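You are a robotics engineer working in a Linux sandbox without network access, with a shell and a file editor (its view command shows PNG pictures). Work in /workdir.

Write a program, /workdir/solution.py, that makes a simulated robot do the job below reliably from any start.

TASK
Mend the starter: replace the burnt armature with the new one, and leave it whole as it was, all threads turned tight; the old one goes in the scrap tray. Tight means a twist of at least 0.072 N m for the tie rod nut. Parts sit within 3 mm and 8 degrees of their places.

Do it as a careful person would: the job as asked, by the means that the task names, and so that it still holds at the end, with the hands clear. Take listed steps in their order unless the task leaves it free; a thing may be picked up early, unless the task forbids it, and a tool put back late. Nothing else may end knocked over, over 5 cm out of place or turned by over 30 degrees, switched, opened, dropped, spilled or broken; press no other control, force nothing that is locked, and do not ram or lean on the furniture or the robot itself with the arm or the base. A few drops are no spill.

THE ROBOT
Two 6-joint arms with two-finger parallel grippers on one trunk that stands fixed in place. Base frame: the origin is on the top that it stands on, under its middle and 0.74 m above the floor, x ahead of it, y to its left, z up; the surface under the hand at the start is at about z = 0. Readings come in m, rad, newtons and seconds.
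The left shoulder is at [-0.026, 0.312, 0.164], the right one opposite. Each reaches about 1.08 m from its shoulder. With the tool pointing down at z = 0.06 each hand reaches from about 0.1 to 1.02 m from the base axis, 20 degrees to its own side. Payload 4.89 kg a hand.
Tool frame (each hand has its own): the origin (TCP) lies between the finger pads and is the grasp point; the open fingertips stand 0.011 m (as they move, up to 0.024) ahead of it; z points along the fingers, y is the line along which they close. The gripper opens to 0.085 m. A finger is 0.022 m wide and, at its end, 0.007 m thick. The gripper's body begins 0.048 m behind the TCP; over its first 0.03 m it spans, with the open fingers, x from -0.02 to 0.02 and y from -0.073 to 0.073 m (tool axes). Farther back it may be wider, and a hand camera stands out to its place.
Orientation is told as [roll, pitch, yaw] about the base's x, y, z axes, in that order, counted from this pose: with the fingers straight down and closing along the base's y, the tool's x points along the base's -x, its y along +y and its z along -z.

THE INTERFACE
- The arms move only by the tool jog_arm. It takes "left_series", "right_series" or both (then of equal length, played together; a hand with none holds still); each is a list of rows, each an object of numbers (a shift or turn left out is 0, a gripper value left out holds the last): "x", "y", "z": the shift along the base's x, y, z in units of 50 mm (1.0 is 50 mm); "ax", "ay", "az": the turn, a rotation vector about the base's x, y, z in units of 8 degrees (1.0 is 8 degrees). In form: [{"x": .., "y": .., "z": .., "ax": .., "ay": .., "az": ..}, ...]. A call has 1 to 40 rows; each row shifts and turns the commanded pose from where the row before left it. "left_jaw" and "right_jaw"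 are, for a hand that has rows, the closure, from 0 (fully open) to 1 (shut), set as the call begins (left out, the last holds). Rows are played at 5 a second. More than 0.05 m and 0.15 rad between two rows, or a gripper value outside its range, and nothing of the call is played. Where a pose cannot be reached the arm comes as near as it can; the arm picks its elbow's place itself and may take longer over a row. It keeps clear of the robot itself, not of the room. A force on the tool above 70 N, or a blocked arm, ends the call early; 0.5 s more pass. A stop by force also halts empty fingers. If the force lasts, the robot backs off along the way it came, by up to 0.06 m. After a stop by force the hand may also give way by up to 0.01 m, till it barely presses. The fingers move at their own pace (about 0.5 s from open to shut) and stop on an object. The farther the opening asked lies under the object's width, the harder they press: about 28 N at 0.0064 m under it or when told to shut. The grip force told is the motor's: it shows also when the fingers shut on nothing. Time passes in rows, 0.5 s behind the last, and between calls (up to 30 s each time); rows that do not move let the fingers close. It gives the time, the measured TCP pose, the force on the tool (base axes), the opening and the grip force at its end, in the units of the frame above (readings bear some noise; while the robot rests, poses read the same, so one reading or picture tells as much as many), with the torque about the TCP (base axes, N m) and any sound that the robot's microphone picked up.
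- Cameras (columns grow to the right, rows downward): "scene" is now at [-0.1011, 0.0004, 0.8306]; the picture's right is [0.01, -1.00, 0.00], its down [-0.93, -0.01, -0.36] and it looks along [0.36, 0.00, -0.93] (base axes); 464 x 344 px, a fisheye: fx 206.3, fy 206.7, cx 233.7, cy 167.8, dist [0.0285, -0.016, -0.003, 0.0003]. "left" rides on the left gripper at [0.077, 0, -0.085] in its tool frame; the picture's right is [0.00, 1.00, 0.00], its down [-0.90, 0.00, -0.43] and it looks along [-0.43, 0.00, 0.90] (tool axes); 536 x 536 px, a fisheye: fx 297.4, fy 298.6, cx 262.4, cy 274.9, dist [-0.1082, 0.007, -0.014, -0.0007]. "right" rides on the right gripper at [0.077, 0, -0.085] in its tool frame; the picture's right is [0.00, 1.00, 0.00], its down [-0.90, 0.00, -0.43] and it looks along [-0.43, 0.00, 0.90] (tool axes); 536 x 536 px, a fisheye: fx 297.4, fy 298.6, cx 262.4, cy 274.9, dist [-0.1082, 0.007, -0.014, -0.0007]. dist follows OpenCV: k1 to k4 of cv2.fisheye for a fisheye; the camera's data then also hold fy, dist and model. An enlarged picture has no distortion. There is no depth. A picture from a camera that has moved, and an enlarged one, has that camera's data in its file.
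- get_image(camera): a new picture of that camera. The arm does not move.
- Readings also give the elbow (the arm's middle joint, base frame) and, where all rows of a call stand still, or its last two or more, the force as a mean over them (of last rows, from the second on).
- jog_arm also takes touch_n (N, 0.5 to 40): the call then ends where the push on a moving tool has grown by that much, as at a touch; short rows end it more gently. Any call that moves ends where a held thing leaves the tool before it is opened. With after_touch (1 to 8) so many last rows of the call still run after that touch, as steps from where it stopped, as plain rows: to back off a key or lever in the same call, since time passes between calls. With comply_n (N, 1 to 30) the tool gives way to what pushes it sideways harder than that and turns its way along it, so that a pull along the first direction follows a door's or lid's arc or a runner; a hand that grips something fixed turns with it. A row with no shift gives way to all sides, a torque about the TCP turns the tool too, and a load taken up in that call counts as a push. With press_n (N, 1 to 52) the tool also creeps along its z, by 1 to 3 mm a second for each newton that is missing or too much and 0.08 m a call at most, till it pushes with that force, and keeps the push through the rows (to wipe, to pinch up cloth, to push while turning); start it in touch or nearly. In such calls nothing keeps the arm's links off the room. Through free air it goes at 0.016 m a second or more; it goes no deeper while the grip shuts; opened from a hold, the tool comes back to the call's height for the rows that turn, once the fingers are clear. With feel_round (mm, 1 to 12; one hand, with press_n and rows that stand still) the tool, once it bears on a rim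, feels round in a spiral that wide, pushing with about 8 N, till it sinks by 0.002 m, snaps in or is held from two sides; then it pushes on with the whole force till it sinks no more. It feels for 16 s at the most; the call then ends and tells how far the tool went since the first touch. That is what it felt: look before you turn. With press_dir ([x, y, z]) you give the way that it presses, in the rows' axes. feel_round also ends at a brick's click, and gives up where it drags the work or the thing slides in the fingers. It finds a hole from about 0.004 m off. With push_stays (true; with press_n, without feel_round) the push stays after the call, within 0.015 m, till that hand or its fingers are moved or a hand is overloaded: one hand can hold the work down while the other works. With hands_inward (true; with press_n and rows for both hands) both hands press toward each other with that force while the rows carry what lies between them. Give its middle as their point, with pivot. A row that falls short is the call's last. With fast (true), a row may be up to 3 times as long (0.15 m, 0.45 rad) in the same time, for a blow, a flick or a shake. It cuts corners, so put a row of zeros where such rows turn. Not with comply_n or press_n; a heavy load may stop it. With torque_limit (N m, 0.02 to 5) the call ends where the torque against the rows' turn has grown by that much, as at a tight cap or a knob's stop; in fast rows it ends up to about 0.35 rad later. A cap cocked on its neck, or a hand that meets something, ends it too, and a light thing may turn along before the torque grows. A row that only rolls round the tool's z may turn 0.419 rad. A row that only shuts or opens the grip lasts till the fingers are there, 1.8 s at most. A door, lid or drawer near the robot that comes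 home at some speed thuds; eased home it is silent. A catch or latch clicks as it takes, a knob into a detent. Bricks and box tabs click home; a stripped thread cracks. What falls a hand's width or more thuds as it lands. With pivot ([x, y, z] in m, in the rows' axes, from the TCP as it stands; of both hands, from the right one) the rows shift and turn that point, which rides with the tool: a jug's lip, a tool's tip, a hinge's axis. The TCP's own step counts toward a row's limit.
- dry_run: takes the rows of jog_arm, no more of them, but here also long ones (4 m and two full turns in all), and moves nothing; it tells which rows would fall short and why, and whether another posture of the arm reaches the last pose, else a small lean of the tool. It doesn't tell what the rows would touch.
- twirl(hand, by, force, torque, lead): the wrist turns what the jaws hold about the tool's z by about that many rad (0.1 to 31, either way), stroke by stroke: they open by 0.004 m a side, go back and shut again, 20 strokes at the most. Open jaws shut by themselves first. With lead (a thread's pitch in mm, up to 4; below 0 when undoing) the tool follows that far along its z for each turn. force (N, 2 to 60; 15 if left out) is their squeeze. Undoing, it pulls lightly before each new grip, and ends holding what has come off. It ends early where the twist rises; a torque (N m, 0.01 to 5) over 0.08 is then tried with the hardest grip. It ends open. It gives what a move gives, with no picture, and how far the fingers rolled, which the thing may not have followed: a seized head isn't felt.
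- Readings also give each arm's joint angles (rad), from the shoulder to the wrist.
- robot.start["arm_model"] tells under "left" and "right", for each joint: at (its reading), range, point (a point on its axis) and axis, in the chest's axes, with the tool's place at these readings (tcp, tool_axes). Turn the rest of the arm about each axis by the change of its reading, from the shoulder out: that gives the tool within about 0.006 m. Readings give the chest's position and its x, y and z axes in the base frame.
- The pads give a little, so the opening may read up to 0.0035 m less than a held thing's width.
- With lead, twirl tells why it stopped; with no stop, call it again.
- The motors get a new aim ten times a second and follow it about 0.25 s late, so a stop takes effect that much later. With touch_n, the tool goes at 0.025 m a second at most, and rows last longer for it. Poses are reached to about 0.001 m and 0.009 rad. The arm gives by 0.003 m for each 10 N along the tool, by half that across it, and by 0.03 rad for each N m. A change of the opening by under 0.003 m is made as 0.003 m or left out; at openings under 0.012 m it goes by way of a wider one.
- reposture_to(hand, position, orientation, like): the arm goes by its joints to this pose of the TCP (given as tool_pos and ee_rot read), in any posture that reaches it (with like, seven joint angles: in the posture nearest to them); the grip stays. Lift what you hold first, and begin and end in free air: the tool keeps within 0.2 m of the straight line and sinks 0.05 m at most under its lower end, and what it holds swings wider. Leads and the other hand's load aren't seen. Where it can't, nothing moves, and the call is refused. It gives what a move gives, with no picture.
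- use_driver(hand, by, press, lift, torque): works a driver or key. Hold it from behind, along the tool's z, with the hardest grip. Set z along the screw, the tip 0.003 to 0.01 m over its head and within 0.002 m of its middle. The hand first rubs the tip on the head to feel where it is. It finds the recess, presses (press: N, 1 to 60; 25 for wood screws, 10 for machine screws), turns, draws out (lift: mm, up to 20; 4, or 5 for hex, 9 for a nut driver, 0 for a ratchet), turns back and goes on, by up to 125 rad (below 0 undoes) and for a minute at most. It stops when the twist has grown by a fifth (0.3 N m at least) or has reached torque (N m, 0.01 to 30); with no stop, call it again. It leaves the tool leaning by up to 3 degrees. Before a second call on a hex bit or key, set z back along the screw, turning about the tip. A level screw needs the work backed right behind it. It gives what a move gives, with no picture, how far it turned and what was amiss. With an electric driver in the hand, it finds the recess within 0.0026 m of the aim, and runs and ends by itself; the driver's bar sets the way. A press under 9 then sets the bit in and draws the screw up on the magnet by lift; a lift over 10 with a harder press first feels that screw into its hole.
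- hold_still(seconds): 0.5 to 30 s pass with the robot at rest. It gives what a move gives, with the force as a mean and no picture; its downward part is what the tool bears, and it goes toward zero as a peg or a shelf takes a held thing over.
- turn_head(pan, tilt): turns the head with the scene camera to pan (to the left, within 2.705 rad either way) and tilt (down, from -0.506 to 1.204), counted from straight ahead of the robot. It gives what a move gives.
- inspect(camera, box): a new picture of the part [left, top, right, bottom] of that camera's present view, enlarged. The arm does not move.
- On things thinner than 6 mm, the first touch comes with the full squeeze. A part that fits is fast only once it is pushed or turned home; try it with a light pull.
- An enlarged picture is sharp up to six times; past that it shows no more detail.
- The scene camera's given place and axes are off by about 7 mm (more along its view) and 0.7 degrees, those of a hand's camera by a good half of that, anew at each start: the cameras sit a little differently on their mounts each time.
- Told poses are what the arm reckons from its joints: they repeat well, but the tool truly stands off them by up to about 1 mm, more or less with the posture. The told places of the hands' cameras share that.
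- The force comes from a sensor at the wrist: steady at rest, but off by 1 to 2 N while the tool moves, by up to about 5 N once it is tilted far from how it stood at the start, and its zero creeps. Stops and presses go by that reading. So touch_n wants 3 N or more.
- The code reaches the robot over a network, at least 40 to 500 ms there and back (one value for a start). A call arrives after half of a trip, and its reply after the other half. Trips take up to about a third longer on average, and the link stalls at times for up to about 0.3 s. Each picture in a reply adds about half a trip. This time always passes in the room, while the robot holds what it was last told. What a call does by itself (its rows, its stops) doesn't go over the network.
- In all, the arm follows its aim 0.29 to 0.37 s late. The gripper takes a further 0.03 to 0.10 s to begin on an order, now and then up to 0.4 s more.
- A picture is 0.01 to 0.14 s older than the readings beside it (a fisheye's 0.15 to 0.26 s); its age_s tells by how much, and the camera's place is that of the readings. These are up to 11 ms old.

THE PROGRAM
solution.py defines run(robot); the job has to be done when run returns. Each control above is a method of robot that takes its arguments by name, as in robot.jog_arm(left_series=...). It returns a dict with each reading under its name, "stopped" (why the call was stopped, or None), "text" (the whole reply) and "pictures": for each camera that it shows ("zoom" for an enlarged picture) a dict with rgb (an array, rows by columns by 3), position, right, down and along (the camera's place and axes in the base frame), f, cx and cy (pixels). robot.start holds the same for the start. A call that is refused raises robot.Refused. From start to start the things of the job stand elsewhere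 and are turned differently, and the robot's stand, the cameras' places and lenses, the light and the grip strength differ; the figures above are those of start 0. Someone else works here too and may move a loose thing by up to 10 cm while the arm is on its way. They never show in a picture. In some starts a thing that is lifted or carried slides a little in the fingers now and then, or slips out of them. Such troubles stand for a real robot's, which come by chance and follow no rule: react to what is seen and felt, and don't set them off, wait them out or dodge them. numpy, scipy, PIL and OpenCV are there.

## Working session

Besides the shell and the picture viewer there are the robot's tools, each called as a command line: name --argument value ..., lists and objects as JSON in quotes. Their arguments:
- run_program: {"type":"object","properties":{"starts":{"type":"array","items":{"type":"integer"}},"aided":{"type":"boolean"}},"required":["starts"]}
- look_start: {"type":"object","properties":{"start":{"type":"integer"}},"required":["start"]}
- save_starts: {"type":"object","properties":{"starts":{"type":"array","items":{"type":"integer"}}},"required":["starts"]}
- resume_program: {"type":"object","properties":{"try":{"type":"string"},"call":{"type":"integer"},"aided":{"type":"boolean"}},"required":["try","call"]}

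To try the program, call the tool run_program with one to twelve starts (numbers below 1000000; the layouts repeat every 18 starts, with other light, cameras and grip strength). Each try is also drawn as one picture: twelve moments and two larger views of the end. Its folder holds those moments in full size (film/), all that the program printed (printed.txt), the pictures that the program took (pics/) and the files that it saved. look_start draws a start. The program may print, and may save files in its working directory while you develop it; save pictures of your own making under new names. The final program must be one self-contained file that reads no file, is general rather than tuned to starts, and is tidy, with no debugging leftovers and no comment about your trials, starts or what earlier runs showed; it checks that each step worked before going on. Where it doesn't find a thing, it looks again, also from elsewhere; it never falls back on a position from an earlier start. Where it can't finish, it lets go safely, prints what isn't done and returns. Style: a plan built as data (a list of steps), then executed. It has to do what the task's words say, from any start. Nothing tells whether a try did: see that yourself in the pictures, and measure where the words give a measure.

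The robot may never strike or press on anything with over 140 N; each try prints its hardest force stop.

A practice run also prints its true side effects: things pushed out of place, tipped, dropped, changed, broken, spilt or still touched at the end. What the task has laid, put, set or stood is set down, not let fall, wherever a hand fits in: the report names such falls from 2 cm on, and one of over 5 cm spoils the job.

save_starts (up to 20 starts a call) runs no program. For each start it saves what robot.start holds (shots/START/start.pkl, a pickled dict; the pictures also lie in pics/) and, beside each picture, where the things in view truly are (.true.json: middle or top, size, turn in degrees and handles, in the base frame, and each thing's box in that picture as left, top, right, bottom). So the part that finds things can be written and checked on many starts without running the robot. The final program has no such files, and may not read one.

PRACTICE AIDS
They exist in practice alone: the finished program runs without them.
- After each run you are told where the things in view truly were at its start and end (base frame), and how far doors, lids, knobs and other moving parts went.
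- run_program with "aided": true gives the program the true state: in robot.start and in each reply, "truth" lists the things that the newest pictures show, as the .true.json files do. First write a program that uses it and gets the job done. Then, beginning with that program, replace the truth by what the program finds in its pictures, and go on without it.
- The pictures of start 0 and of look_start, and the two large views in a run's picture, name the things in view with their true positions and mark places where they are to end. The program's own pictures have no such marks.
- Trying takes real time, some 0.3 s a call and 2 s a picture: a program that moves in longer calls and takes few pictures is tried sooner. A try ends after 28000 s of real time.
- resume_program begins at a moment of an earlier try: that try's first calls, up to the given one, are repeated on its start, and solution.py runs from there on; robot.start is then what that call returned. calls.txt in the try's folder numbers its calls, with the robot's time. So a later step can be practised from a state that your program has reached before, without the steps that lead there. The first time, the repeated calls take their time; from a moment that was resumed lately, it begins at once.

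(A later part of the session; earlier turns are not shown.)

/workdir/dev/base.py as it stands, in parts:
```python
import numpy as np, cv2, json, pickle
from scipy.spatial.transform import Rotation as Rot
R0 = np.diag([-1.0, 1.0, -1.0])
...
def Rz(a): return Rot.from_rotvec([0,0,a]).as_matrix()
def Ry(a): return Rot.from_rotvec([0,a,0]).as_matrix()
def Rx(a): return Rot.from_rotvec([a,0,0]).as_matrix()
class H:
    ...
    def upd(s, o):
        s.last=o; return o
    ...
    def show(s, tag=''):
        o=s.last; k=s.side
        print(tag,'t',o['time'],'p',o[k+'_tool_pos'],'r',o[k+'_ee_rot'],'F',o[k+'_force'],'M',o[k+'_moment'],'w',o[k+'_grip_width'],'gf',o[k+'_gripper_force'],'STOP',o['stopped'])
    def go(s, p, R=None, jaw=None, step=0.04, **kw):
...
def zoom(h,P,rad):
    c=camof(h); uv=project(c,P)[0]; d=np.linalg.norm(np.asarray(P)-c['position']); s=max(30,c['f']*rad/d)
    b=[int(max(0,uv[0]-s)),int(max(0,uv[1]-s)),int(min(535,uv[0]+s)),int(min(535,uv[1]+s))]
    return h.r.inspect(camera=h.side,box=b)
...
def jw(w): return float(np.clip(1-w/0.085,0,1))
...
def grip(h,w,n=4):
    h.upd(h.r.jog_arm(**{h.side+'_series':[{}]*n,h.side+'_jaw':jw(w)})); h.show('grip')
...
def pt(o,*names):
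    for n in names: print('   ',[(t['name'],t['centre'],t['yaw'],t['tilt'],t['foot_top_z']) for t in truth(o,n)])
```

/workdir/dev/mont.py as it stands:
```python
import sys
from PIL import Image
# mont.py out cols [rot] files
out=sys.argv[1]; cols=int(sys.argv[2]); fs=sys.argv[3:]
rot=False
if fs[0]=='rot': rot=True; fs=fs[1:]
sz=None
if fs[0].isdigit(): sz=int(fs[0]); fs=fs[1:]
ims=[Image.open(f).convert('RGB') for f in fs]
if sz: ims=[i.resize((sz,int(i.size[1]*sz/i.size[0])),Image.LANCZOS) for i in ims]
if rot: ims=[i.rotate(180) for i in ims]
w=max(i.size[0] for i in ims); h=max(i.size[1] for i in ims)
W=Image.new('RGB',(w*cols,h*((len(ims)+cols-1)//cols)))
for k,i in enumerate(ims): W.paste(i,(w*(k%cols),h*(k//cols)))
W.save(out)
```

View /tmp/m.png

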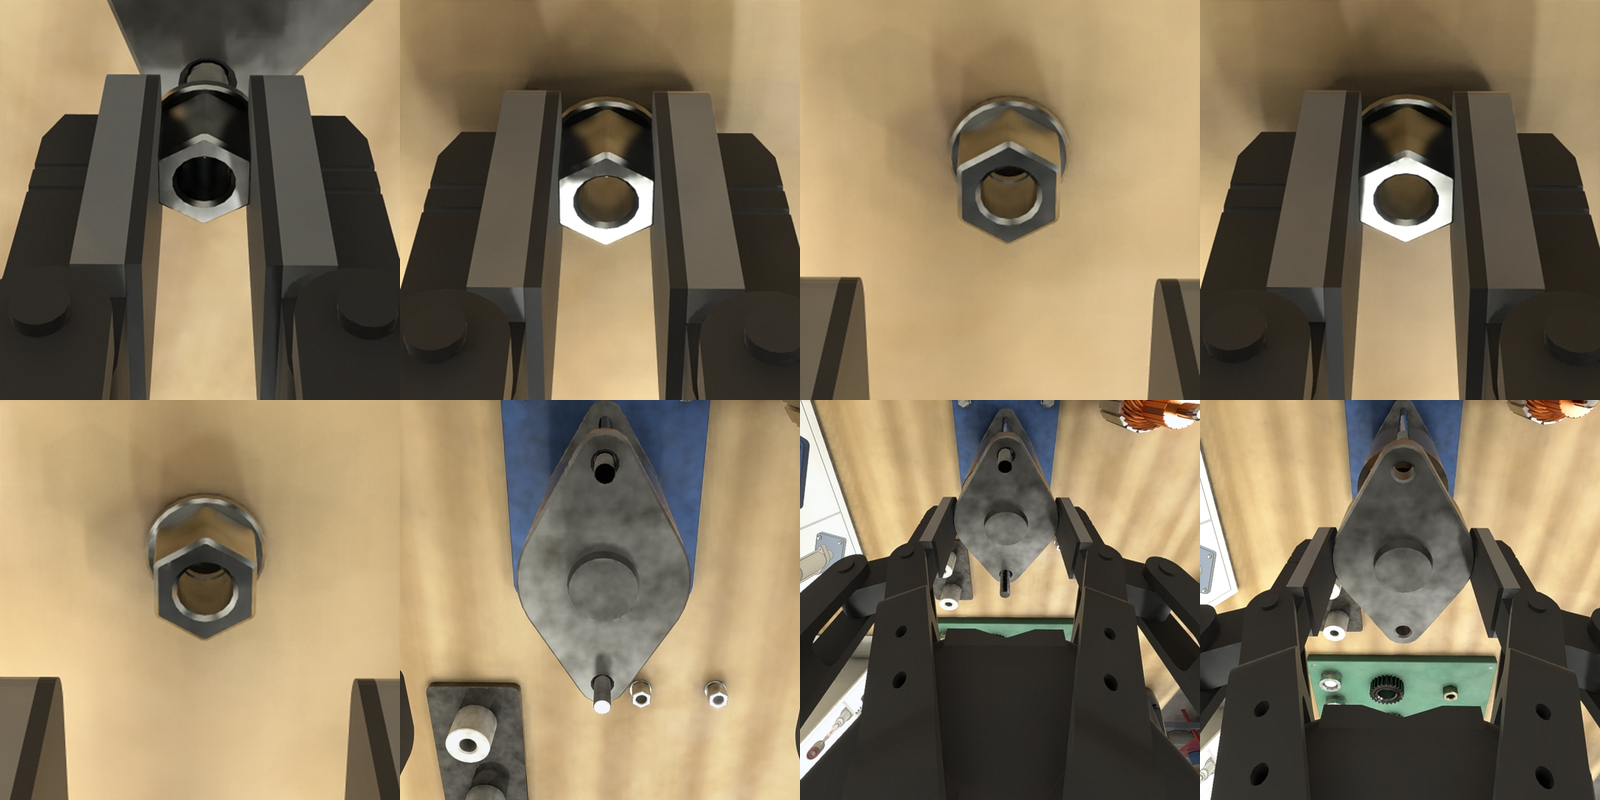

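```bash
cd /workdir && sed -i "s/print(tag,'t',o\['time'\],/print(tag,'W%.0f'%(time.time()-T0),'t',o['time'],/; s/^import numpy as np, cv2, json, pickle/import numpy as np, cv2, json, pickle, time\nT0=time.time()/; s/'STOP',o\['stopped'\])/'STOP',str(o['stopped'])[:70])/" dev/base.py
cat dev/base.py > solution.py; cat >> solution.py <<'EOF'
def run(robot):
    r=H(robot,'right'); l=H(robot,'left')
    l.upd(robot.hold_still(seconds=0.5)); l.show()
    C=np.array([0.355,-0.235,0])
    R=Rz(np.pi/2)@R0
    P=np.array([0.47,-0.2,0])
    l.go(P+[0,0,0.18],R); l.go(P+[0,0,0.04],R); l.go(P+[0,0,0.02],R,touch_n=4,step=0.002); l.show('down')
    grip(l,0.085); l.go(P+[0,0,0.1],R); pt(zoom(l,P+[0,0,0.02],0.06),'end cover'); l.go(P+[0,0,0.2],R)
    l.go(C+[0,0,0.17],R); l.show(); pt(zoom(l,C+[0,0,0.11],0.045),'brush plate','burnt armature')
    Rs=Rz(-np.pi/2)@Ry(-0.9)@R0
    l.go(C+[0,0,0.25],R0); l.go([0.355,-0.12,0.22],Rs);l.go([0.355,-0.14,0.19],Rs); zoom(l,C+[0,0,0.11],0.04); l.go([0.355,-0.12,0.22],Rs); l.go(C+[0,0,0.25],R0)
    l.go(C+[0,0,0.17],R,jaw=jw(0.075)); l.go(C+[0,0,0.1185],R,touch_n=4); l.show()
    zoom(l,C+[0,0,0.105],0.045)
    grip(l,0.0); zoom(l,C+[0,0,0.105],0.045)
    l.go(C+[0,0,0.13],R,step=0.002,touch_n=20); l.show('lift')
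    l.go(C+[0,0,0.18],R,step=0.005); l.show('lift')
    l.upd(robot.hold_still(seconds=1));l.show()
    pt(zoom(l,l.p+[0,0,-0.015],0.045),'burnt armature','brush plate')
    P=np.array([0.22,-0.12,0])
    l.go(P+[0,0,0.18],R); l.go(P+[0,0,0.035],R); l.go(P+[0,0,0.015],R,touch_n=4,step=0.002); l.show('down')
    grip(l,0.075); l.go(P+[0,0,0.08],R); pt(zoom(l,P+[0,0,0.01],0.04),'brush plate'); l.go(P+[0,0,0.2],R)
    l.go(C+[0,0,0.17],R); pt(zoom(l,C+[0,0,0.11],0.045),'burnt armature')
    l.go(C+[0,0,0.25],R0); l.go([0.355,-0.12,0.22],Rs);l.go([0.355,-0.14,0.19],Rs); zoom(l,C+[0,0,0.11],0.04); l.go([0.355,-0.12,0.22],Rs); l.go(C+[0,0,0.25],R0)
    l.go(C+[0,0,0.17],R,jaw=jw(0.036)); l.go(C+[0,0,0.124],R,touch_n=4); l.show()
    grip(l,0.0); zoom(l,C+[0,0,0.105],0.045)
    l.go(C+[0,0,0.135],R,step=0.002,touch_n=20); l.show('lift')
    l.go(C+[0,0,0.27],R,step=0.01); l.show('lift')
    l.upd(robot.hold_still(seconds=1));l.show()
    pt(zoom(l,l.p+[0,0,-0.05],0.06),'burnt armature')
    l.go(C+[0,0.1,0.27],R); zoom(l,C+[0,0,0.08],0.05)
    Rv=Rz(np.pi/2)@Ry(0.42)@R0
    l.go(C+[0,0.1,0.27],Rv);
    l.upd(robot.hold_still(seconds=1));l.show()
    pt(zoom(l,l.p+[0,0,-0.05],0.06),'burnt armature')
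EOF
```

```text
(no output)
```

resume_program --try "005_start0" --call 50 --aided true

```text
start 0: the program ran to its end; ended at 527 s after 53 calls; force stops 0; side effects: sm burnt is still touched; picture: runs/006_start0/film.png
truly, at the start (base frame, m): new armature middle [0.255, -0.289, 0.054], turned 7.0 degrees; brush plate middle [0.355, -0.235, 0.099], turned -90.0 degrees; end cover middle [0.355, -0.235, 0.118], turned -90.0 degrees; tie rod nut middle [0.355, -0.196, 0.134], turned -90.0 degrees; tie rod nut middle [0.355, -0.274, 0.134], turned -90.0 degrees; scrap top [0.384, -0.428, 0.004], turned -91.0 degrees; scrap tray middle [0.384, -0.428, 0.02], turned -91.0 degrees; starter case middle [0.355, -0.235, 0.071], turned -90.0 degrees; armature stand middle [0.44, -0.04, 0.015], turned -90.0 degrees; thrust collar middle [0.46, 0.115, 0.022], turned -90.0 degrees; black gear middle [0.377, 0.135, 0.019], turned -90.0 degrees; shaft nut middle [0.28, 0.145, 0.018], turned -90.0 degrees; thrust collar middle [0.46, 0.177, 0.022], turned -90.0 degrees; small splined gear middle [0.37, 0.23, 0.019], turned -90.0 degrees; starter motor leaflet middle [0.646, -0.264, 0.133], turned -94.0 degrees; bronze bush middle [0.455, 0.238, 0.02], turned -90.0 degrees
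truly, at the end (base frame, m): new armature middle [0.255, -0.289, 0.054], turned 7.0 degrees; brush plate middle [0.22, -0.119, 0.006], turned -90.0 degrees; end cover middle [0.469, -0.2, 0.014], turned -90.0 degrees; tie rod nut middle [0.33, -0.099, 0.006], turned -90.0 degrees; tie rod nut middle [0.28, -0.1, 0.006], turned 90.0 degrees; burnt armature middle [0.354, -0.157, 0.217], turned -90.0 degrees; scrap top [0.384, -0.428, 0.004], turned -91.0 degrees; starter case middle [0.355, -0.235, 0.071], turned -90.0 degrees; armature stand middle [0.44, -0.04, 0.015], turned -90.0 degrees; starter motor leaflet middle [0.646, -0.264, 0.133], turned -94.0 degrees; black gear middle [0.377, 0.135, 0.019], turned -90.0 degrees; shaft nut middle [0.28, 0.145, 0.018], turned -90.0 degrees; scrap tray middle [0.384, -0.428, 0.02], turned -91.0 degrees; small splined gear middle [0.37, 0.23, 0.019], turned -90.0 degrees
004, 1.569] F [0.1, -0.4, -0.6] M [0.06, 0.01, -0.01] w 0.0853 gf 0.0 STOP None
    [('brush plate', [0.355, -0.235, 0.099], -90.0, 0, [0.093, 0.105])]
    [('burnt armature', [0.355, -0.235, 0.067], -90.0, 0, [0.013, 0.121])]
 W296 t 468.6 p [0.355, -0.2355, 0.1188] r [0.0, 0.002, 1.567] F [0.2, -0.4, -0.4] M [0.03, 0.03, -0.02] w 0.0753 gf 0.1 STOP None
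grip W299 t 470.9 p [0.3549, -0.2354, 0.1188] r [-0.002, 0.002, 1.567] F [0.6, -0.3, -0.4] M [0.03, 0.07, 0.0] w 0.0556 gf 27.6 STOP None
lift W302 t 473.4 p [0.3547, -0.235, 0.1304] r [0.0, 0.002, 1.576] F [0.5, 0.0, -1.3] M [-0.01, 0.07, -0.03] w 0.0556 gf 27.5 STOP None
lift W305 t 476.3 p [0.3549, -0.2349, 0.1805] r [-0.002, -0.007, 1.567] F [0.5, -0.2, -0.9] M [0.03, 0.06, -0.05] w 0.0556 gf 27.6 STOP None
 W306 t 478.0 p [0.3549, -0.235, 0.1803] r [-0.002, -0.007, 1.567] F [0.3, -0.3, -1.2] M [0.04, 0.03, -0.06] w 0.0556 gf 27.9 STOP None
    [('burnt armature', [0.355, -0.235, 0.067], -90.0, 0, [0.013, 0.121])]
    [('brush plate', [0.354, -0.234, 0.16], -90.0, 0, [0.154, 0.167])]
down W313 t 484.4 p [0.2207, -0.1202, 0.0259] r [0.0, 0.004, 1.576] F [0.4, 0.0, 0.1] M [-0.01, 0.03, -0.03] w 0.0556 gf 28.2 STOP stopped in row 8 (left hand): the force on the tool changed by as much
grip W314 t 486.3 p [0.2207, -0.1202, 0.0259] r [0.0, 0.004, 1.576] F [0.2, -0.2, -0.2] M [0.0, 0.03, -0.03] w 0.0748 gf 0.1 STOP None
    [('brush plate', [0.22, -0.119, 0.006], -90.0, 0, [0.0, 0.012])]
    [('burnt armature', [0.355, -0.235, 0.067], -90.0, 0, [0.013, 0.121])]
 W331 t 510.9 p [0.3552, -0.2347, 0.1244] r [-0.002, 0.001, 1.567] F [0.6, -0.4, 0.0] M [0.04, 0.06, 0.0] w 0.0359 gf 0.0 STOP None
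grip W333 t 512.8 p [0.3551, -0.2346, 0.1244] r [0.0, 0.001, 1.567] F [-0.1, 0.4, 0.4] M [0.03, 0.05, -0.01] w 0.0219 gf 27.4 STOP None
lift W336 t 515.3 p [0.3553, -0.2355, 0.135] r [-0.002, 0.002, 1.576] F [0.4, -0.5, -5.4] M [0.07, 0.05, -0.04] w 0.0219 gf 27.6 STOP None
lift W339 t 519.0 p [0.3548, -0.235, 0.2692] r [-0.002, -0.005, 1.569] F [0.2, -0.9, -5.6] M [0.1, 0.03, -0.01] w 0.0219 gf 27.9 STOP None
 W340 t 520.8 p [0.3549, -0.235, 0.2693] r [-0.002, -0.005, 1.569] F [0.5, -0.6, -5.8] M [0.06, 0.07, -0.01] w 0.0219 gf 27.6 STOP None
    [('burnt armature', [0.354, -0.235, 0.212], -90.0, 0, [0.158, 0.266])]
 W347 t 526.5 p [0.3551, -0.135, 0.27] r [0.003, 0.419, 1.573] F [0.9, 0.8, -6.1] M [-0.1, 0.09, -0.05] w 0.0219 gf 27.7 STOP None
    [('burnt armature', [0.354, -0.157, 0.217], -90.0, 22, [0.159, 0.275])]
```

```bash
cd /workdir; cat runs/006_start0/printed.txt; P=runs/006_start0/pics;  tail -1 runs/006_start0/calls.txt; ls $P/*zoom.png | xargs -n1 basename | tr '\n' ' '; python3 dev/mont.py /tmp/m.png 4 450 $(ls $P/*zoom.png | tail -13)
```

```text
 W273 t 435.8 p [0.3545, -0.2344, 0.1797] r [0.0, -0.005, 1.574] F [0.4, -0.1, -1.9] M [0.03, 0.07, -0.04] w 0.0581 gf 27.4 STOP None
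down W278 t 441.8 p [0.47, -0.2003, 0.0292] r [0.0, 0.006, 1.568] F [0.5, -0.2, 0.2] M [-0.05, 0.06, 0.0] w 0.0581 gf 27.5 STOP stopped in row 9 (left hand): the force on the tool changed by as much
grip W279 t 443.7 p [0.47, -0.2004, 0.0292] r [0.0, -0.003, 1.567] F [0.3, 0.0, -0.1] M [-0.02, 0.04, -0.02] w 0.0853 gf 0.0 STOP None
    [('end cover', [0.469, -0.2, 0.014], -90.0, 0, [0.0, 0.027])]
 W283 t 448.7 p [0.3548, -0.2351, 0.1697] r [0.007, 0.004, 1.569] F [0.1, -0.4, -0.6] M [0.06, 0.01, -0.01] w 0.0853 gf 0.0 STOP None
    [('brush plate', [0.355, -0.235, 0.099], -90.0, 0, [0.093, 0.105])]
    [('burnt armature', [0.355, -0.235, 0.067], -90.0, 0, [0.013, 0.121])]
 W296 t 468.6 p [0.355, -0.2355, 0.1188] r [0.0, 0.002, 1.567] F [0.2, -0.4, -0.4] M [0.03, 0.03, -0.02] w 0.0753 gf 0.1 STOP None
grip W299 t 470.9 p [0.3549, -0.2354, 0.1188] r [-0.002, 0.002, 1.567] F [0.6, -0.3, -0.4] M [0.03, 0.07, 0.0] w 0.0556 gf 27.6 STOP None
lift W302 t 473.4 p [0.3547, -0.235, 0.1304] r [0.0, 0.002, 1.576] F [0.5, 0.0, -1.3] M [-0.01, 0.07, -0.03] w 0.0556 gf 27.5 STOP None
lift W305 t 476.3 p [0.3549, -0.2349, 0.1805] r [-0.002, -0.007, 1.567] F [0.5, -0.2, -0.9] M [0.03, 0.06, -0.05] w 0.0556 gf 27.6 STOP None
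 W306 t 478.0 p [0.3549, -0.235, 0.1803] r [-0.002, -0.007, 1.567] F [0.3, -0.3, -1.2] M [0.04, 0.03, -0.06] w 0.0556 gf 27.9 STOP None
    [('burnt armature', [0.355, -0.235, 0.067], -90.0, 0, [0.013, 0.121])]
    [('brush plate', [0.354, -0.234, 0.16], -90.0, 0, [0.154, 0.167])]
down W313 t 484.4 p [0.2207, -0.1202, 0.0259] r [0.0, 0.004, 1.576] F [0.4, 0.0, 0.1] M [-0.01, 0.03, -0.03] w 0.0556 gf 28.2 STOP stopped in row 8 (left hand): the force on the tool changed by as much
grip W314 t 486.3 p [0.2207, -0.1202, 0.0259] r [0.0, 0.004, 1.576] F [0.2, -0.2, -0.2] M [0.0, 0.03, -0.03] w 0.0748 gf 0.1 STOP None
    [('brush plate', [0.22, -0.119, 0.006], -90.0, 0, [0.0, 0.012])]
    [('burnt armature', [0.355, -0.235, 0.067], -90.0, 0, [0.013, 0.121])]
 W331 t 510.9 p [0.3552, -0.2347, 0.1244] r [-0.002, 0.001, 1.567] F [0.6, -0.4, 0.0] M [0.04, 0.06, 0.0] w 0.0359 gf 0.0 STOP None
grip W333 t 512.8 p [0.3551, -0.2346, 0.1244] r [0.0, 0.001, 1.567] F [-0.1, 0.4, 0.4] M [0.03, 0.05, -0.01] w 0.0219 gf 27.4 STOP None
lift W336 t 515.3 p [0.3553, -0.2355, 0.135] r [-0.002, 0.002, 1.576] F [0.4, -0.5, -5.4] M [0.07, 0.05, -0.04] w 0.0219 gf 27.6 STOP None
lift W339 t 519.0 p [0.3548, -0.235, 0.2692] r [-0.002, -0.005, 1.569] F [0.2, -0.9, -5.6] M [0.1, 0.03, -0.01] w 0.0219 gf 27.9 STOP None
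 W340 t 520.8 p [0.3549, -0.235, 0.2693] r [-0.002, -0.005, 1.569] F [0.5, -0.6, -5.8] M [0.06, 0.07, -0.01] w 0.0219 gf 27.6 STOP None
    [('burnt armature', [0.354, -0.235, 0.212], -90.0, 0, [0.158, 0.266])]
 W347 t 526.5 p [0.3551, -0.135, 0.27] r [0.003, 0.419, 1.573] F [0.9, 0.8, -6.1] M [-0.1, 0.09, -0.05] w 0.0219 gf 27.7 STOP None
    [('burnt armature', [0.354, -0.157, 0.217], -90.0, 22, [0.159, 0.275])]
103 526.8 s inspect
063_zoom.png 070_zoom.png 073_zoom.png 078_zoom.png 083_zoom.png 085_zoom.png 089_zoom.png 096_zoom.png 099_zoom.png 103_zoom.png 110_zoom.png 114_zoom.png 116_zoom.png 119_zoom.png 
```

View /tmp/m.png

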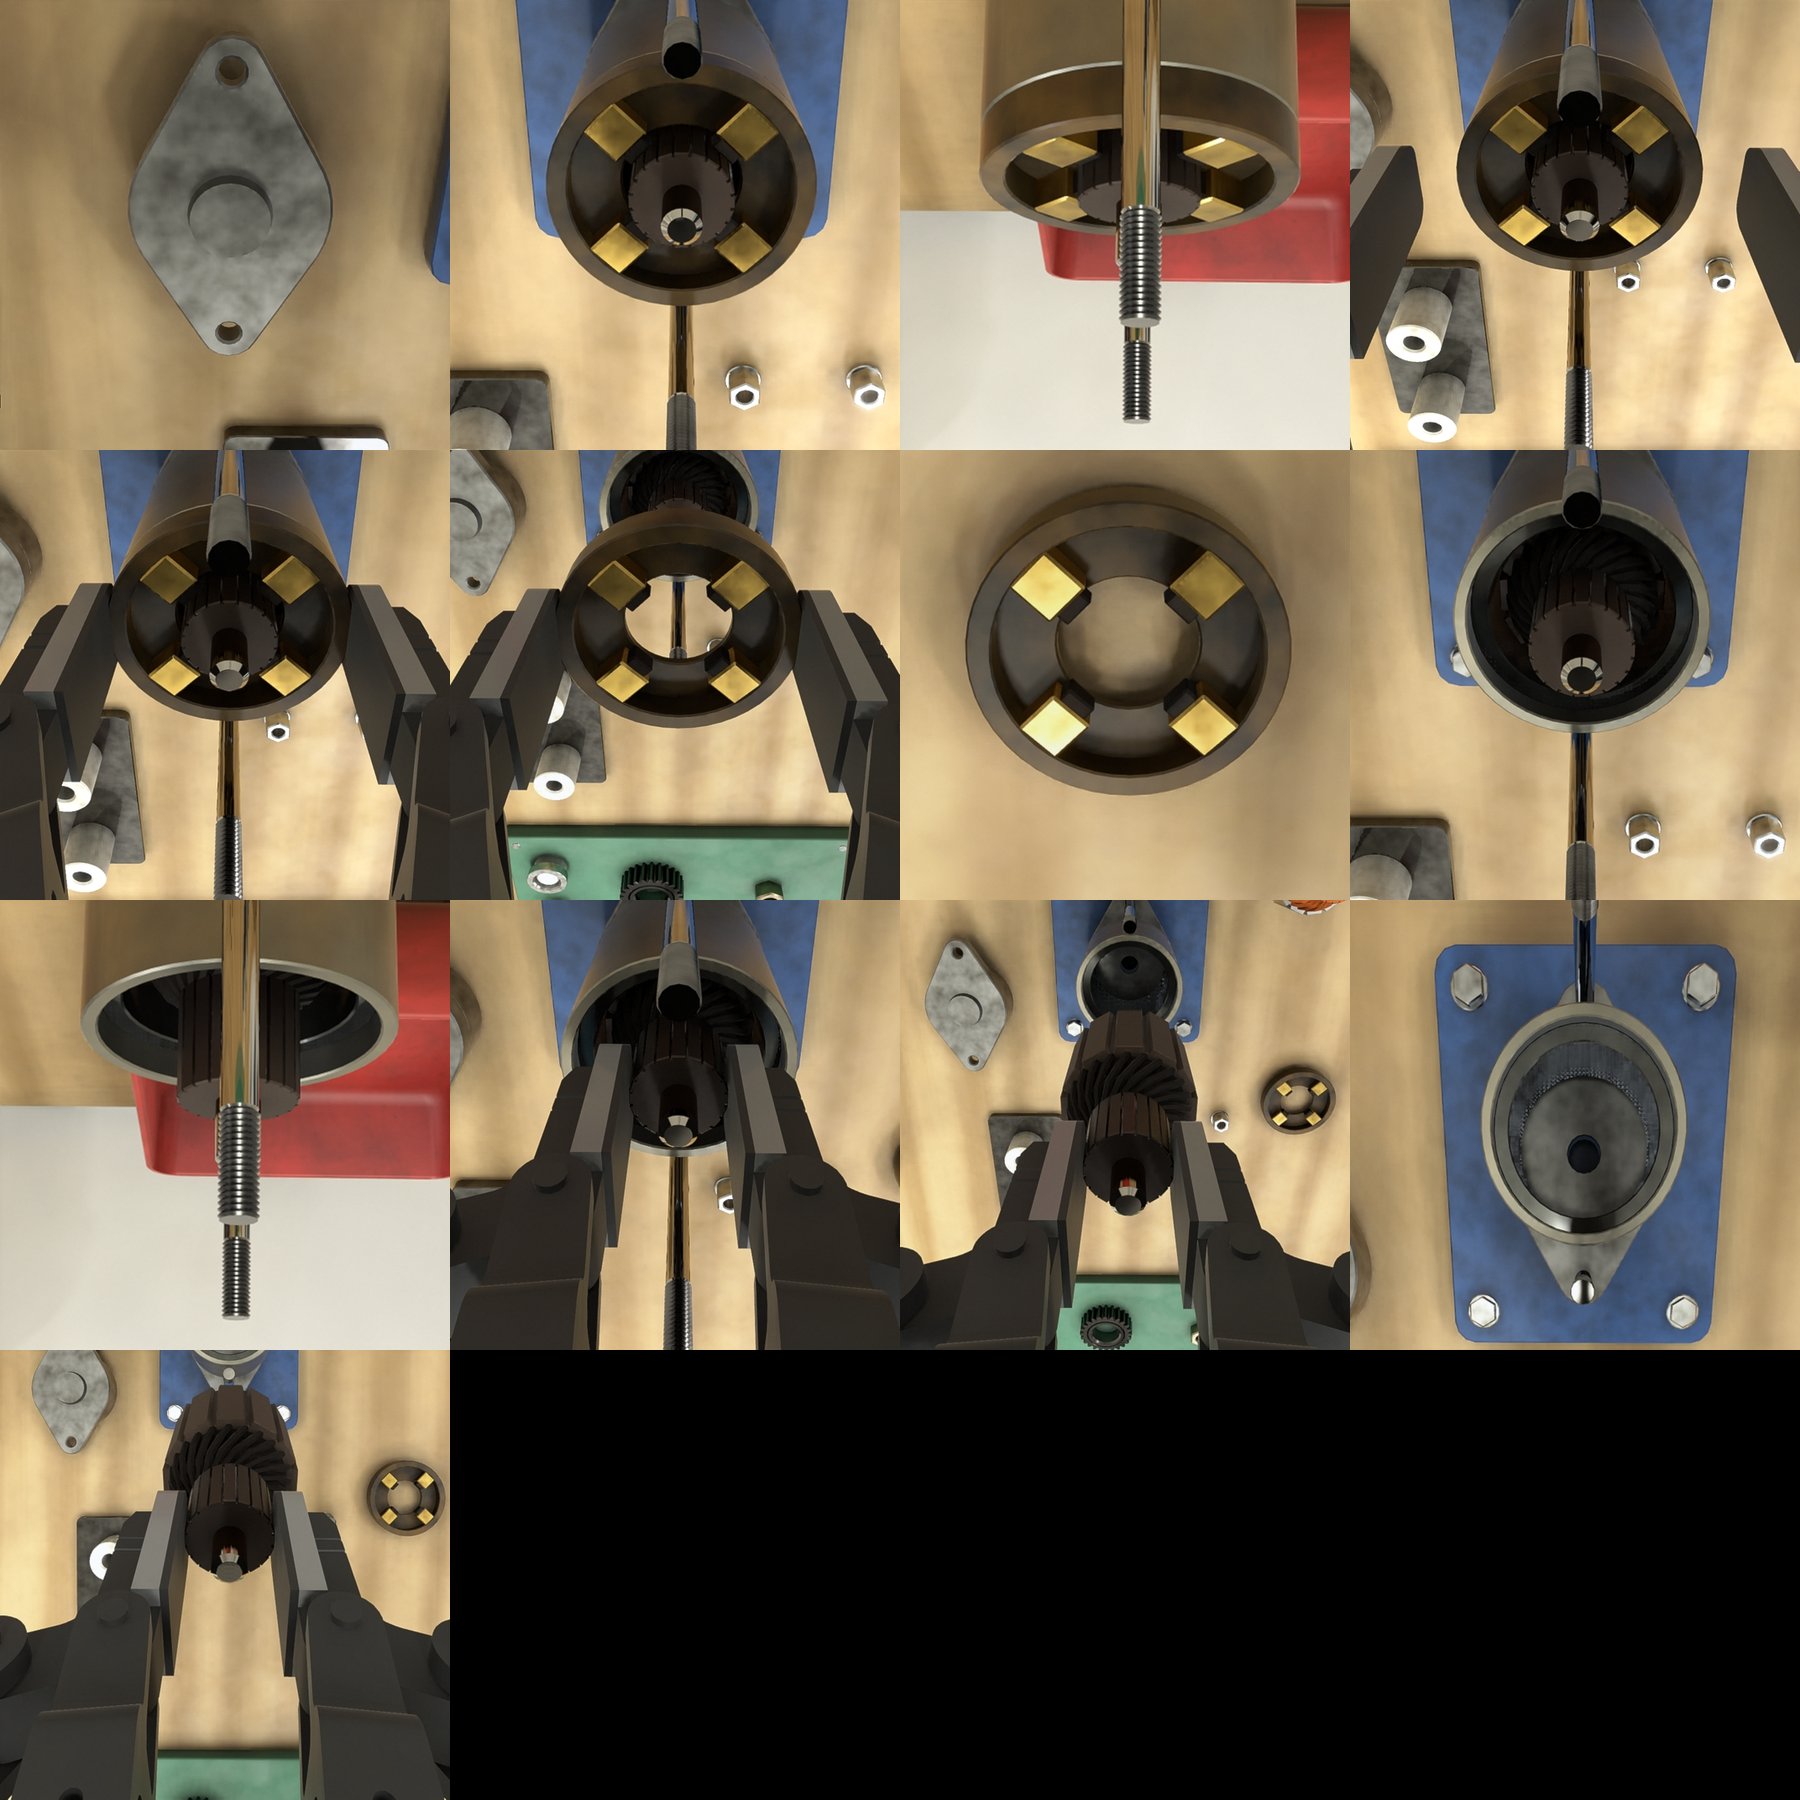

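```bash
cd /workdir && cat dev/base.py > solution.py; cat >> solution.py <<'EOF'
def run(robot):
    r=H(robot,'right'); l=H(robot,'left')
    l.upd(robot.hold_still(seconds=0.5)); l.show()
    C=np.array([0.355,-0.235,0])
    R=Rz(np.pi/2)@R0
    def look(*n):
        o=robot.get_image(camera='left'); pt(o,*n)
    l.go([0.36,-0.05,0.22],R)
    Rb=R0
    l.go([0.33,0.0,0.22],Rb)
    for a in (30,45,60):
        l.go([0.33,0.0,0.20],Rx(-np.radians(a))@Rb,step=0.01); l.upd(robot.hold_still(seconds=1.5)); l.show(f'side {a}'); look('burnt armature')
    l.go([0.33,0.0,0.22],Rb); l.go([0.33,0.0,0.22],R); look('burnt armature')
    for a in (30,40,50,60):
        l.go([0.33,0.0,0.20],Rx(-np.radians(a))@R,step=0.01); l.upd(robot.hold_still(seconds=1.5)); l.show(f'hinge {a}'); look('burnt armature')
    l.go([0.33,0.0,0.22],R); look('burnt armature')
EOF
```

```text
(no output)
```

resume_program --try "006_start0" --call 103 --aided true

```text
start 0: the program ran to its end; ended at 571 s after 29 calls; force stops 0; side effects: sm burnt is still touched; picture: runs/007_start0/film.png
truly, at the start (base frame, m): new armature middle [0.255, -0.289, 0.054], turned 7.0 degrees; brush plate middle [0.355, -0.235, 0.099], turned -90.0 degrees; end cover middle [0.355, -0.235, 0.118], turned -90.0 degrees; tie rod nut middle [0.355, -0.196, 0.134], turned -90.0 degrees; tie rod nut middle [0.355, -0.274, 0.134], turned -90.0 degrees; scrap top [0.384, -0.428, 0.004], turned -91.0 degrees; scrap tray middle [0.384, -0.428, 0.02], turned -91.0 degrees; starter case middle [0.355, -0.235, 0.071], turned -90.0 degrees; armature stand middle [0.44, -0.04, 0.015], turned -90.0 degrees; thrust collar middle [0.46, 0.115, 0.022], turned -90.0 degrees; black gear middle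 [0.377, 0.135, 0.019], turned -90.0 degrees; shaft nut middle [0.28, 0.145, 0.018], turned -90.0 degrees; thrust collar middle [0.46, 0.177, 0.022], turned -90.0 degrees; small splined gear middle [0.37, 0.23, 0.019], turned -90.0 degrees; starter motor leaflet middle [0.646, -0.264, 0.133], turned -94.0 degrees; bronze bush middle [0.455, 0.238, 0.02], turned -90.0 degrees
truly, at the end (base frame, m): new armature middle [0.255, -0.289, 0.054], turned 7.0 degrees; brush plate middle [0.22, -0.119, 0.006], turned -90.0 degrees; end cover middle [0.469, -0.2, 0.014], turned -90.0 degrees; tie rod nut middle [0.33, -0.099, 0.006], turned -90.0 degrees; tie rod nut middle [0.28, -0.1, 0.006], turned 90.0 degrees; burnt armature middle [0.329, 0.011, 0.161], turned -86.0 degrees; scrap top [0.384, -0.428, 0.004], turned -91.0 degrees; armature stand middle [0.44, -0.04, 0.015], turned -90.0 degrees; black gear middle [0.377, 0.135, 0.019], turned -90.0 degrees; thrust collar middle [0.46, 0.115, 0.022], turned -90.0 degrees; thrust collar middle [0.46, 0.177, 0.022], turned -90.0 degrees; starter case middle [0.355, -0.235, 0.071], turned -90.0 degrees; small splined gear middle [0.37, 0.23, 0.019], turned -90.0 degrees; gearbox mainshaft middle [0.365, 0.35, 0.104], turned -90.0 degrees; starter motor leaflet middle [0.646, -0.264, 0.133], turned -94.0 degrees
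 W78 t 528.2 p [0.355, -0.1349, 0.27] r [0.004, 0.419, 1.572] F [1.4, 0.4, -6.0] M [-0.05, 0.15, -0.08] w 0.0219 gf 27.5 STOP None
side 30 W87 t 537.2 p [0.3301, -0.0, 0.1998] r [-0.522, -0.002, -0.003] F [1.1, 1.1, -5.8] M [-0.1, 0.09, -0.08] w 0.0219 gf 27.7 STOP None
    [('burnt armature', [0.33, -0.03, 0.147], -179.0, 30, [0.09, 0.205])]
side 45 W91 t 541.1 p [0.33, 0.0003, 0.2] r [-0.785, -0.005, -0.002] F [1.2, 1.7, -6.7] M [-0.18, 0.05, -0.11] w 0.0219 gf 28.0 STOP None
    [('burnt armature', [0.33, -0.042, 0.157], -179.0, 44, [0.103, 0.21])]
side 60 W95 t 545.1 p [0.33, 0.0001, 0.2] r [-1.047, 0.0, 0.0] F [1.2, 1.4, -7.1] M [-0.14, -0.01, -0.12] w 0.0219 gf 27.4 STOP None
    [('burnt armature', [0.33, -0.052, 0.169], -178.0, 59, [0.124, 0.214])]
    [('burnt armature', [0.327, 0.001, 0.159], -90.0, 3, [0.104, 0.214])]
hinge 30 W107 t 555.6 p [0.3307, -0.001, 0.2001] r [0.0, 0.523, 1.573] F [0.4, 1.0, -6.3] M [-0.13, -0.01, -0.02] w 0.0219 gf 27.8 STOP None
    [('burnt armature', [0.329, -0.023, 0.144], -89.0, 17, [0.086, 0.202])]
hinge 40 W111 t 559.8 p [0.33, 0.001, 0.2006] r [-0.002, 0.698, 1.571] F [0.7, 1.2, -6.4] M [-0.15, 0.01, -0.04] w 0.0219 gf 27.6 STOP None
    [('burnt armature', [0.329, -0.025, 0.147], -89.0, 17, [0.089, 0.205])]
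hinge 50 W115 t 563.7 p [0.3298, -0.0005, 0.2002] r [-0.005, 0.871, 1.571] F [0.9, 1.7, -6.7] M [-0.22, 0.0, -0.1] w 0.0219 gf 28.0 STOP None
    [('burnt armature', [0.329, -0.029, 0.149], -88.0, 17, [0.091, 0.207])]
hinge 60 W119 t 567.6 p [0.3297, 0.0001, 0.1996] r [0.007, 1.049, 1.572] F [1.4, 1.9, -7.2] M [-0.28, 0.0, -0.12] w 0.0219 gf 27.5 STOP None
    [('burnt armature', [0.328, -0.03, 0.151], -88.0, 17, [0.093, 0.209])]
    [('burnt armature', [0.329, 0.011, 0.161], -86.0, 16, [0.103, 0.219])]
```

```bash
cd /workdir; cat runs/007_start0/printed.txt
```

```text
 W78 t 528.2 p [0.355, -0.1349, 0.27] r [0.004, 0.419, 1.572] F [1.4, 0.4, -6.0] M [-0.05, 0.15, -0.08] w 0.0219 gf 27.5 STOP None
side 30 W87 t 537.2 p [0.3301, -0.0, 0.1998] r [-0.522, -0.002, -0.003] F [1.1, 1.1, -5.8] M [-0.1, 0.09, -0.08] w 0.0219 gf 27.7 STOP None
    [('burnt armature', [0.33, -0.03, 0.147], -179.0, 30, [0.09, 0.205])]
side 45 W91 t 541.1 p [0.33, 0.0003, 0.2] r [-0.785, -0.005, -0.002] F [1.2, 1.7, -6.7] M [-0.18, 0.05, -0.11] w 0.0219 gf 28.0 STOP None
    [('burnt armature', [0.33, -0.042, 0.157], -179.0, 44, [0.103, 0.21])]
side 60 W95 t 545.1 p [0.33, 0.0001, 0.2] r [-1.047, 0.0, 0.0] F [1.2, 1.4, -7.1] M [-0.14, -0.01, -0.12] w 0.0219 gf 27.4 STOP None
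    [('burnt armature', [0.33, -0.052, 0.169], -178.0, 59, [0.124, 0.214])]
    [('burnt armature', [0.327, 0.001, 0.159], -90.0, 3, [0.104, 0.214])]
hinge 30 W107 t 555.6 p [0.3307, -0.001, 0.2001] r [0.0, 0.523, 1.573] F [0.4, 1.0, -6.3] M [-0.13, -0.01, -0.02] w 0.0219 gf 27.8 STOP None
    [('burnt armature', [0.329, -0.023, 0.144], -89.0, 17, [0.086, 0.202])]
hinge 40 W111 t 559.8 p [0.33, 0.001, 0.2006] r [-0.002, 0.698, 1.571] F [0.7, 1.2, -6.4] M [-0.15, 0.01, -0.04] w 0.0219 gf 27.6 STOP None
    [('burnt armature', [0.329, -0.025, 0.147], -89.0, 17, [0.089, 0.205])]
hinge 50 W115 t 563.7 p [0.3298, -0.0005, 0.2002] r [-0.005, 0.871, 1.571] F [0.9, 1.7, -6.7] M [-0.22, 0.0, -0.1] w 0.0219 gf 28.0 STOP None
    [('burnt armature', [0.329, -0.029, 0.149], -88.0, 17, [0.091, 0.207])]
hinge 60 W119 t 567.6 p [0.3297, 0.0001, 0.1996] r [0.007, 1.049, 1.572] F [1.4, 1.9, -7.2] M [-0.28, 0.0, -0.12] w 0.0219 gf 27.5 STOP None
    [('burnt armature', [0.328, -0.03, 0.151], -88.0, 17, [0.093, 0.209])]
    [('burnt armature', [0.329, 0.011, 0.161], -86.0, 16, [0.103, 0.219])]
```

```bash
cd /workdir && cat >> dev/base.py <<'EOF'
def path(h,pts,**kw):
    rows=[];p=h.p
    for q in pts:
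        d=(np.array(q)-p)/0.05; rows.append(dict(x=float(d[0]),y=float(d[1]),z=float(d[2]))); p=np.array(q)
    return h.upd(h.r.jog_arm(**{h.side+'_series':rows},**kw))
EOF
cat dev/base.py > solution.py; cat >> solution.py <<'EOF'
def run(robot):
    r=H(robot,'right'); l=H(robot,'left')
    l.upd(robot.hold_still(seconds=0.5)); l.show()
    C=np.array([0.355,-0.235,0])
    R=Rz(np.pi/2)@R0
    def look(*n):
        o=robot.get_image(camera='left'); pt(o,*n)
    Rt=Rx(-np.radians(22))@R; off=-0.0185*Rt[:,2]
    F=np.array([0.384,-0.47,0.004])
    def piv(a):
        a=np.radians(a); u=np.array([0,np.sin(a),np.cos(a)])
        z=max(0.093*np.cos(a)+0.004*np.sin(a),0.067*np.cos(a)+0.02*np.sin(a))
        return F+[0,0.093*np.sin(a),z]
    l.go([0.384,-0.2,0.28],Rt); l.go([0.384,-0.42,0.28],Rt); l.show(); l.go(piv(17)+off+[0,0,0.012],Rt); l.show(); look('burnt armature')
    l.go(piv(17)+off+[0,0,-0.008],Rt,touch_n=4,step=0.002); l.show('touch'); print(l.p-(piv(17)+off))
    dz=l.p-(piv(17)+off)
    path(l,[piv(a)+off+dz for a in np.linspace(20,50,10)]); l.show('50'); look('burnt armature','scrap tray')
    path(l,[piv(a)+off+dz for a in np.linspace(53,84,10)]); l.show('84'); look('burnt armature','scrap tray')
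    grip(l,0.04); l.go(l.p+[0,0,0.08]); look('burnt armature','scrap tray'); zoom(l,[0.384,-0.428,0.02],0.08)
    l.go([0.384,-0.36,0.27],Rt)
    A=np.array([0.255,-0.289,0])
    l.go(A+[0,0,0.25],R,jaw=jw(0.045)); l.go(A+[0,0,0.16],R); zoom(l,A+[0,0,0.08],0.04); l.go(A+[0,0,0.1095],R,step=0.01); l.show(); zoom(l,A+[0,0,0.08],0.04)
    grip(l,0); l.go(A+[0,0,0.27],R,step=0.02); l.show(); pt(zoom(l,l.p+[0,0,-0.04],0.04),'new armature')
    l.go(C+[0,0,0.27],R); l.go(C+[0,0,0.215],R); zoom(l,C+[0,0,0.1],0.045)
    l.go(C+[0,0,0.115],R,touch_n=4,step=0.005); l.show('in'); look('new armature')
    grip(l,0.034); l.go(C+[0,0,0.19],R); pt(zoom(l,C+[0,0,0.11],0.045),'new armature')
    P=np.array([0.2205,-0.12,0])
    l.go(P+[0,0,0.19],R,jaw=jw(0.075)); l.go(P+[0,0,0.026],R); grip(l,0); l.go(P+[0,0,0.19],R); l.go(C+[0,0,0.18],R); l.go(C+[0,0,0.15],R)
    l.go(C+[0,0,0.113],R,touch_n=4,step=0.003); l.show('plate'); look('brush plate')
    l.go(l.p+[0,0,-0.003],R,touch_n=12,step=0.001); l.show('plate'); look('brush plate')
    grip(l,0.075); l.go(C+[0,0,0.19],R); pt(zoom(l,C+[0,0,0.11],0.045),'brush plate')
    P=np.array([0.47,-0.2,0])
    l.go(P+[0,0,0.19],R,jaw=0); l.go(P+[0,0,0.0292],R); grip(l,0); l.go(P+[0,0,0.19],R); l.go(C+[0,0,0.19],R); l.go(C+[0,0,0.16],R); zoom(l,C+[0,0,0.14],0.055)
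    l.go(C+[0,0,0.128],R,touch_n=4,step=0.003); l.show('cover'); look('end cover')
    grip(l,0.085); l.go(C+[0,0,0.19],R); pt(zoom(l,C+[0,0,0.13],0.055),'end cover')
    P=np.array([0.33,-0.0995,0]); N=C+[0,0.039,0]
    l.go(P+[0,0,0.19],R,jaw=jw(0.024)); l.go(P+[0,0,0.0265],R); grip(l,0); l.go(P+[0,0,0.19],R); l.go(N+[0,0,0.19],R); l.go(N+[0,0,0.171],R); zoom(l,N+[0,0,0.145],0.02)
    l.go(N+[0,0,0.155],R,touch_n=3,step=0.001); l.show('nut'); pt(zoom(l,N+[0,0,0.145],0.02),'tie rod nut')
EOF
```

```text
(no output)
```

resume_program --try "006_start0" --call 103 --aided true

```text
start 0: the program ran to its end; ended at 625 s after 65 calls; force stops 0; side effects: sm nut is still touched; picture: runs/008_start0/film.png
truly, at the start (base frame, m): new armature middle [0.255, -0.289, 0.054], turned 7.0 degrees; brush plate middle [0.355, -0.235, 0.099], turned -90.0 degrees; end cover middle [0.355, -0.235, 0.118], turned -90.0 degrees; tie rod nut middle [0.355, -0.196, 0.134], turned -90.0 degrees; tie rod nut middle [0.355, -0.274, 0.134], turned -90.0 degrees; scrap top [0.384, -0.428, 0.004], turned -91.0 degrees; scrap tray middle [0.384, -0.428, 0.02], turned -91.0 degrees; starter case middle [0.355, -0.235, 0.071], turned -90.0 degrees; armature stand middle [0.44, -0.04, 0.015], turned -90.0 degrees; thrust collar middle [0.46, 0.115, 0.022], turned -90.0 degrees; black gear middle [0.377, 0.135, 0.019], turned -90.0 degrees; shaft nut middle [0.28, 0.145, 0.018], turned -90.0 degrees; thrust collar middle [0.46, 0.177, 0.022], turned -90.0 degrees; small splined gear middle [0.37, 0.23, 0.019], turned -90.0 degrees; starter motor leaflet middle [0.646, -0.264, 0.133], turned -94.0 degrees; bronze bush middle [0.455, 0.238, 0.02], turned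 -90.0 degrees
truly, at the end (base frame, m): end cover middle [0.355, -0.235, 0.119], turned -90.0 degrees; tie rod nut middle [0.355, -0.196, 0.14], turned -90.0 degrees; tie rod nut middle [0.28, -0.1, 0.006], turned 90.0 degrees; burnt armature middle [0.377, -0.414, 0.023], turned 173.0 degrees; scrap top [0.384, -0.428, 0.004], turned -91.0 degrees; starter case middle [0.355, -0.235, 0.071], turned -90.0 degrees; armature stand middle [0.44, -0.04, 0.015], turned -90.0 degrees; scrap tray middle [0.384, -0.428, 0.02], turned -91.0 degrees; starter motor leaflet middle [0.646, -0.264, 0.133], turned -94.0 degrees; thrust collar middle [0.46, 0.115, 0.022], turned -90.0 degrees; black gear middle [0.377, 0.135, 0.019], turned -90.0 degrees; small splined gear middle [0.37, 0.23, 0.019], turned -90.0 degrees
 0.0216 gf 27.3 STOP None
    [('new armature', [0.254, -0.289, 0.213], 8.0, 0, [0.159, 0.268])]
in W45 t 568.1 p [0.3551, -0.2351, 0.1231] r [0.001, 0.002, 1.573] F [0.5, -0.2, -4.2] M [-0.04, 0.04, -0.01] w 0.0216 gf 27.9 STOP stopped in row 21 (left hand): the force on the tool changed by as muc
    [('new armature', [0.354, -0.235, 0.067], 8.0, 0, [0.013, 0.121])]
grip W48 t 570.4 p [0.355, -0.2351, 0.123] r [0.001, 0.002, 1.573] F [0.2, 0.0, 0.0] M [-0.01, 0.01, -0.02] w 0.0343 gf 0.1 STOP None
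    [('new armature', [0.354, -0.235, 0.067], 8.0, 0, [0.013, 0.121])]
grip W55 t 578.0 p [0.2206, -0.1202, 0.0263] r [0.005, 0.0, 1.573] F [0.2, -0.2, -0.2] M [-0.01, 0.01, -0.01] w 0.0556 gf 27.9 STOP None
plate W66 t 586.5 p [0.3555, -0.2352, 0.1196] r [0.002, -0.005, 1.564] F [0.3, -0.3, 0.3] M [0.0, 0.05, -0.01] w 0.0556 gf 27.9 STOP stopped in row 13 (left hand): the force on the tool changed by as muc
    [('brush plate', [0.355, -0.234, 0.099], -90.0, 0, [0.093, 0.105])]
plate W70 t 588.6 p [0.3555, -0.2352, 0.1196] r [-0.003, -0.003, 1.571] F [-0.4, 1.8, 6.3] M [0.0, 0.27, -0.08] w 0.0556 gf 27.8 STOP None
    [('brush plate', [0.355, -0.234, 0.099], -90.0, 0, [0.093, 0.106])]
grip W74 t 591.3 p [0.3555, -0.2352, 0.1196] r [-0.002, -0.003, 1.571] F [0.4, 0.1, -0.3] M [-0.02, 0.08, -0.03] w 0.0748 gf 0.0 STOP None
    [('brush plate', [0.355, -0.234, 0.099], -90.0, 0, [0.093, 0.105])]
grip W80 t 598.7 p [0.47, -0.1996, 0.0292] r [-0.007, 0.002, 1.571] F [0.4, -0.3, -0.1] M [0.02, 0.07, -0.01] w 0.0581 gf 27.2 STOP None
cover W90 t 606.9 p [0.3551, -0.2352, 0.1346] r [0.001, -0.005, 1.57] F [0.3, 0.2, 0.1] M [-0.05, 0.01, -0.02] w 0.0581 gf 27.4 STOP stopped in row 11 (left hand): the force on the tool changed by as muc
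    [('end cover', [0.355, -0.235, 0.119], -90.0, 1, [0.105, 0.133])]
grip W94 t 609.1 p [0.3551, -0.2352, 0.1345] r [0.002, -0.007, 1.571] F [0.2, 0.1, -0.4] M [-0.02, 0.04, -0.01] w 0.0853 gf 0.1 STOP None
    [('end cover', [0.355, -0.235, 0.119], -90.0, 0, [0.105, 0.132])]
grip W100 t 616.4 p [0.3297, -0.0993, 0.0271] r [0.002, -0.005, 1.571] F [-0.1, -0.5, -0.3] M [0.08, -0.02, 0.0] w 0.0119 gf 27.4 STOP None
nut W113 t 624.7 p [0.3553, -0.1954, 0.161] r [0.004, 0.0, 1.571] F [0.1, 0.0, 0.0] M [0.03, 0.04, 0.01] w 0.0119 gf 27.6 STOP stopped in row 13 (left hand): the force on the tool changed by as muc
    [('tie rod nut', [0.355, -0.196, 0.14], -90.0, 0, [0.134, 0.146]), ('tie rod nut', [0.28, -0.1, 0.006], 90.0, 0, [0.0, 0.012])]
```

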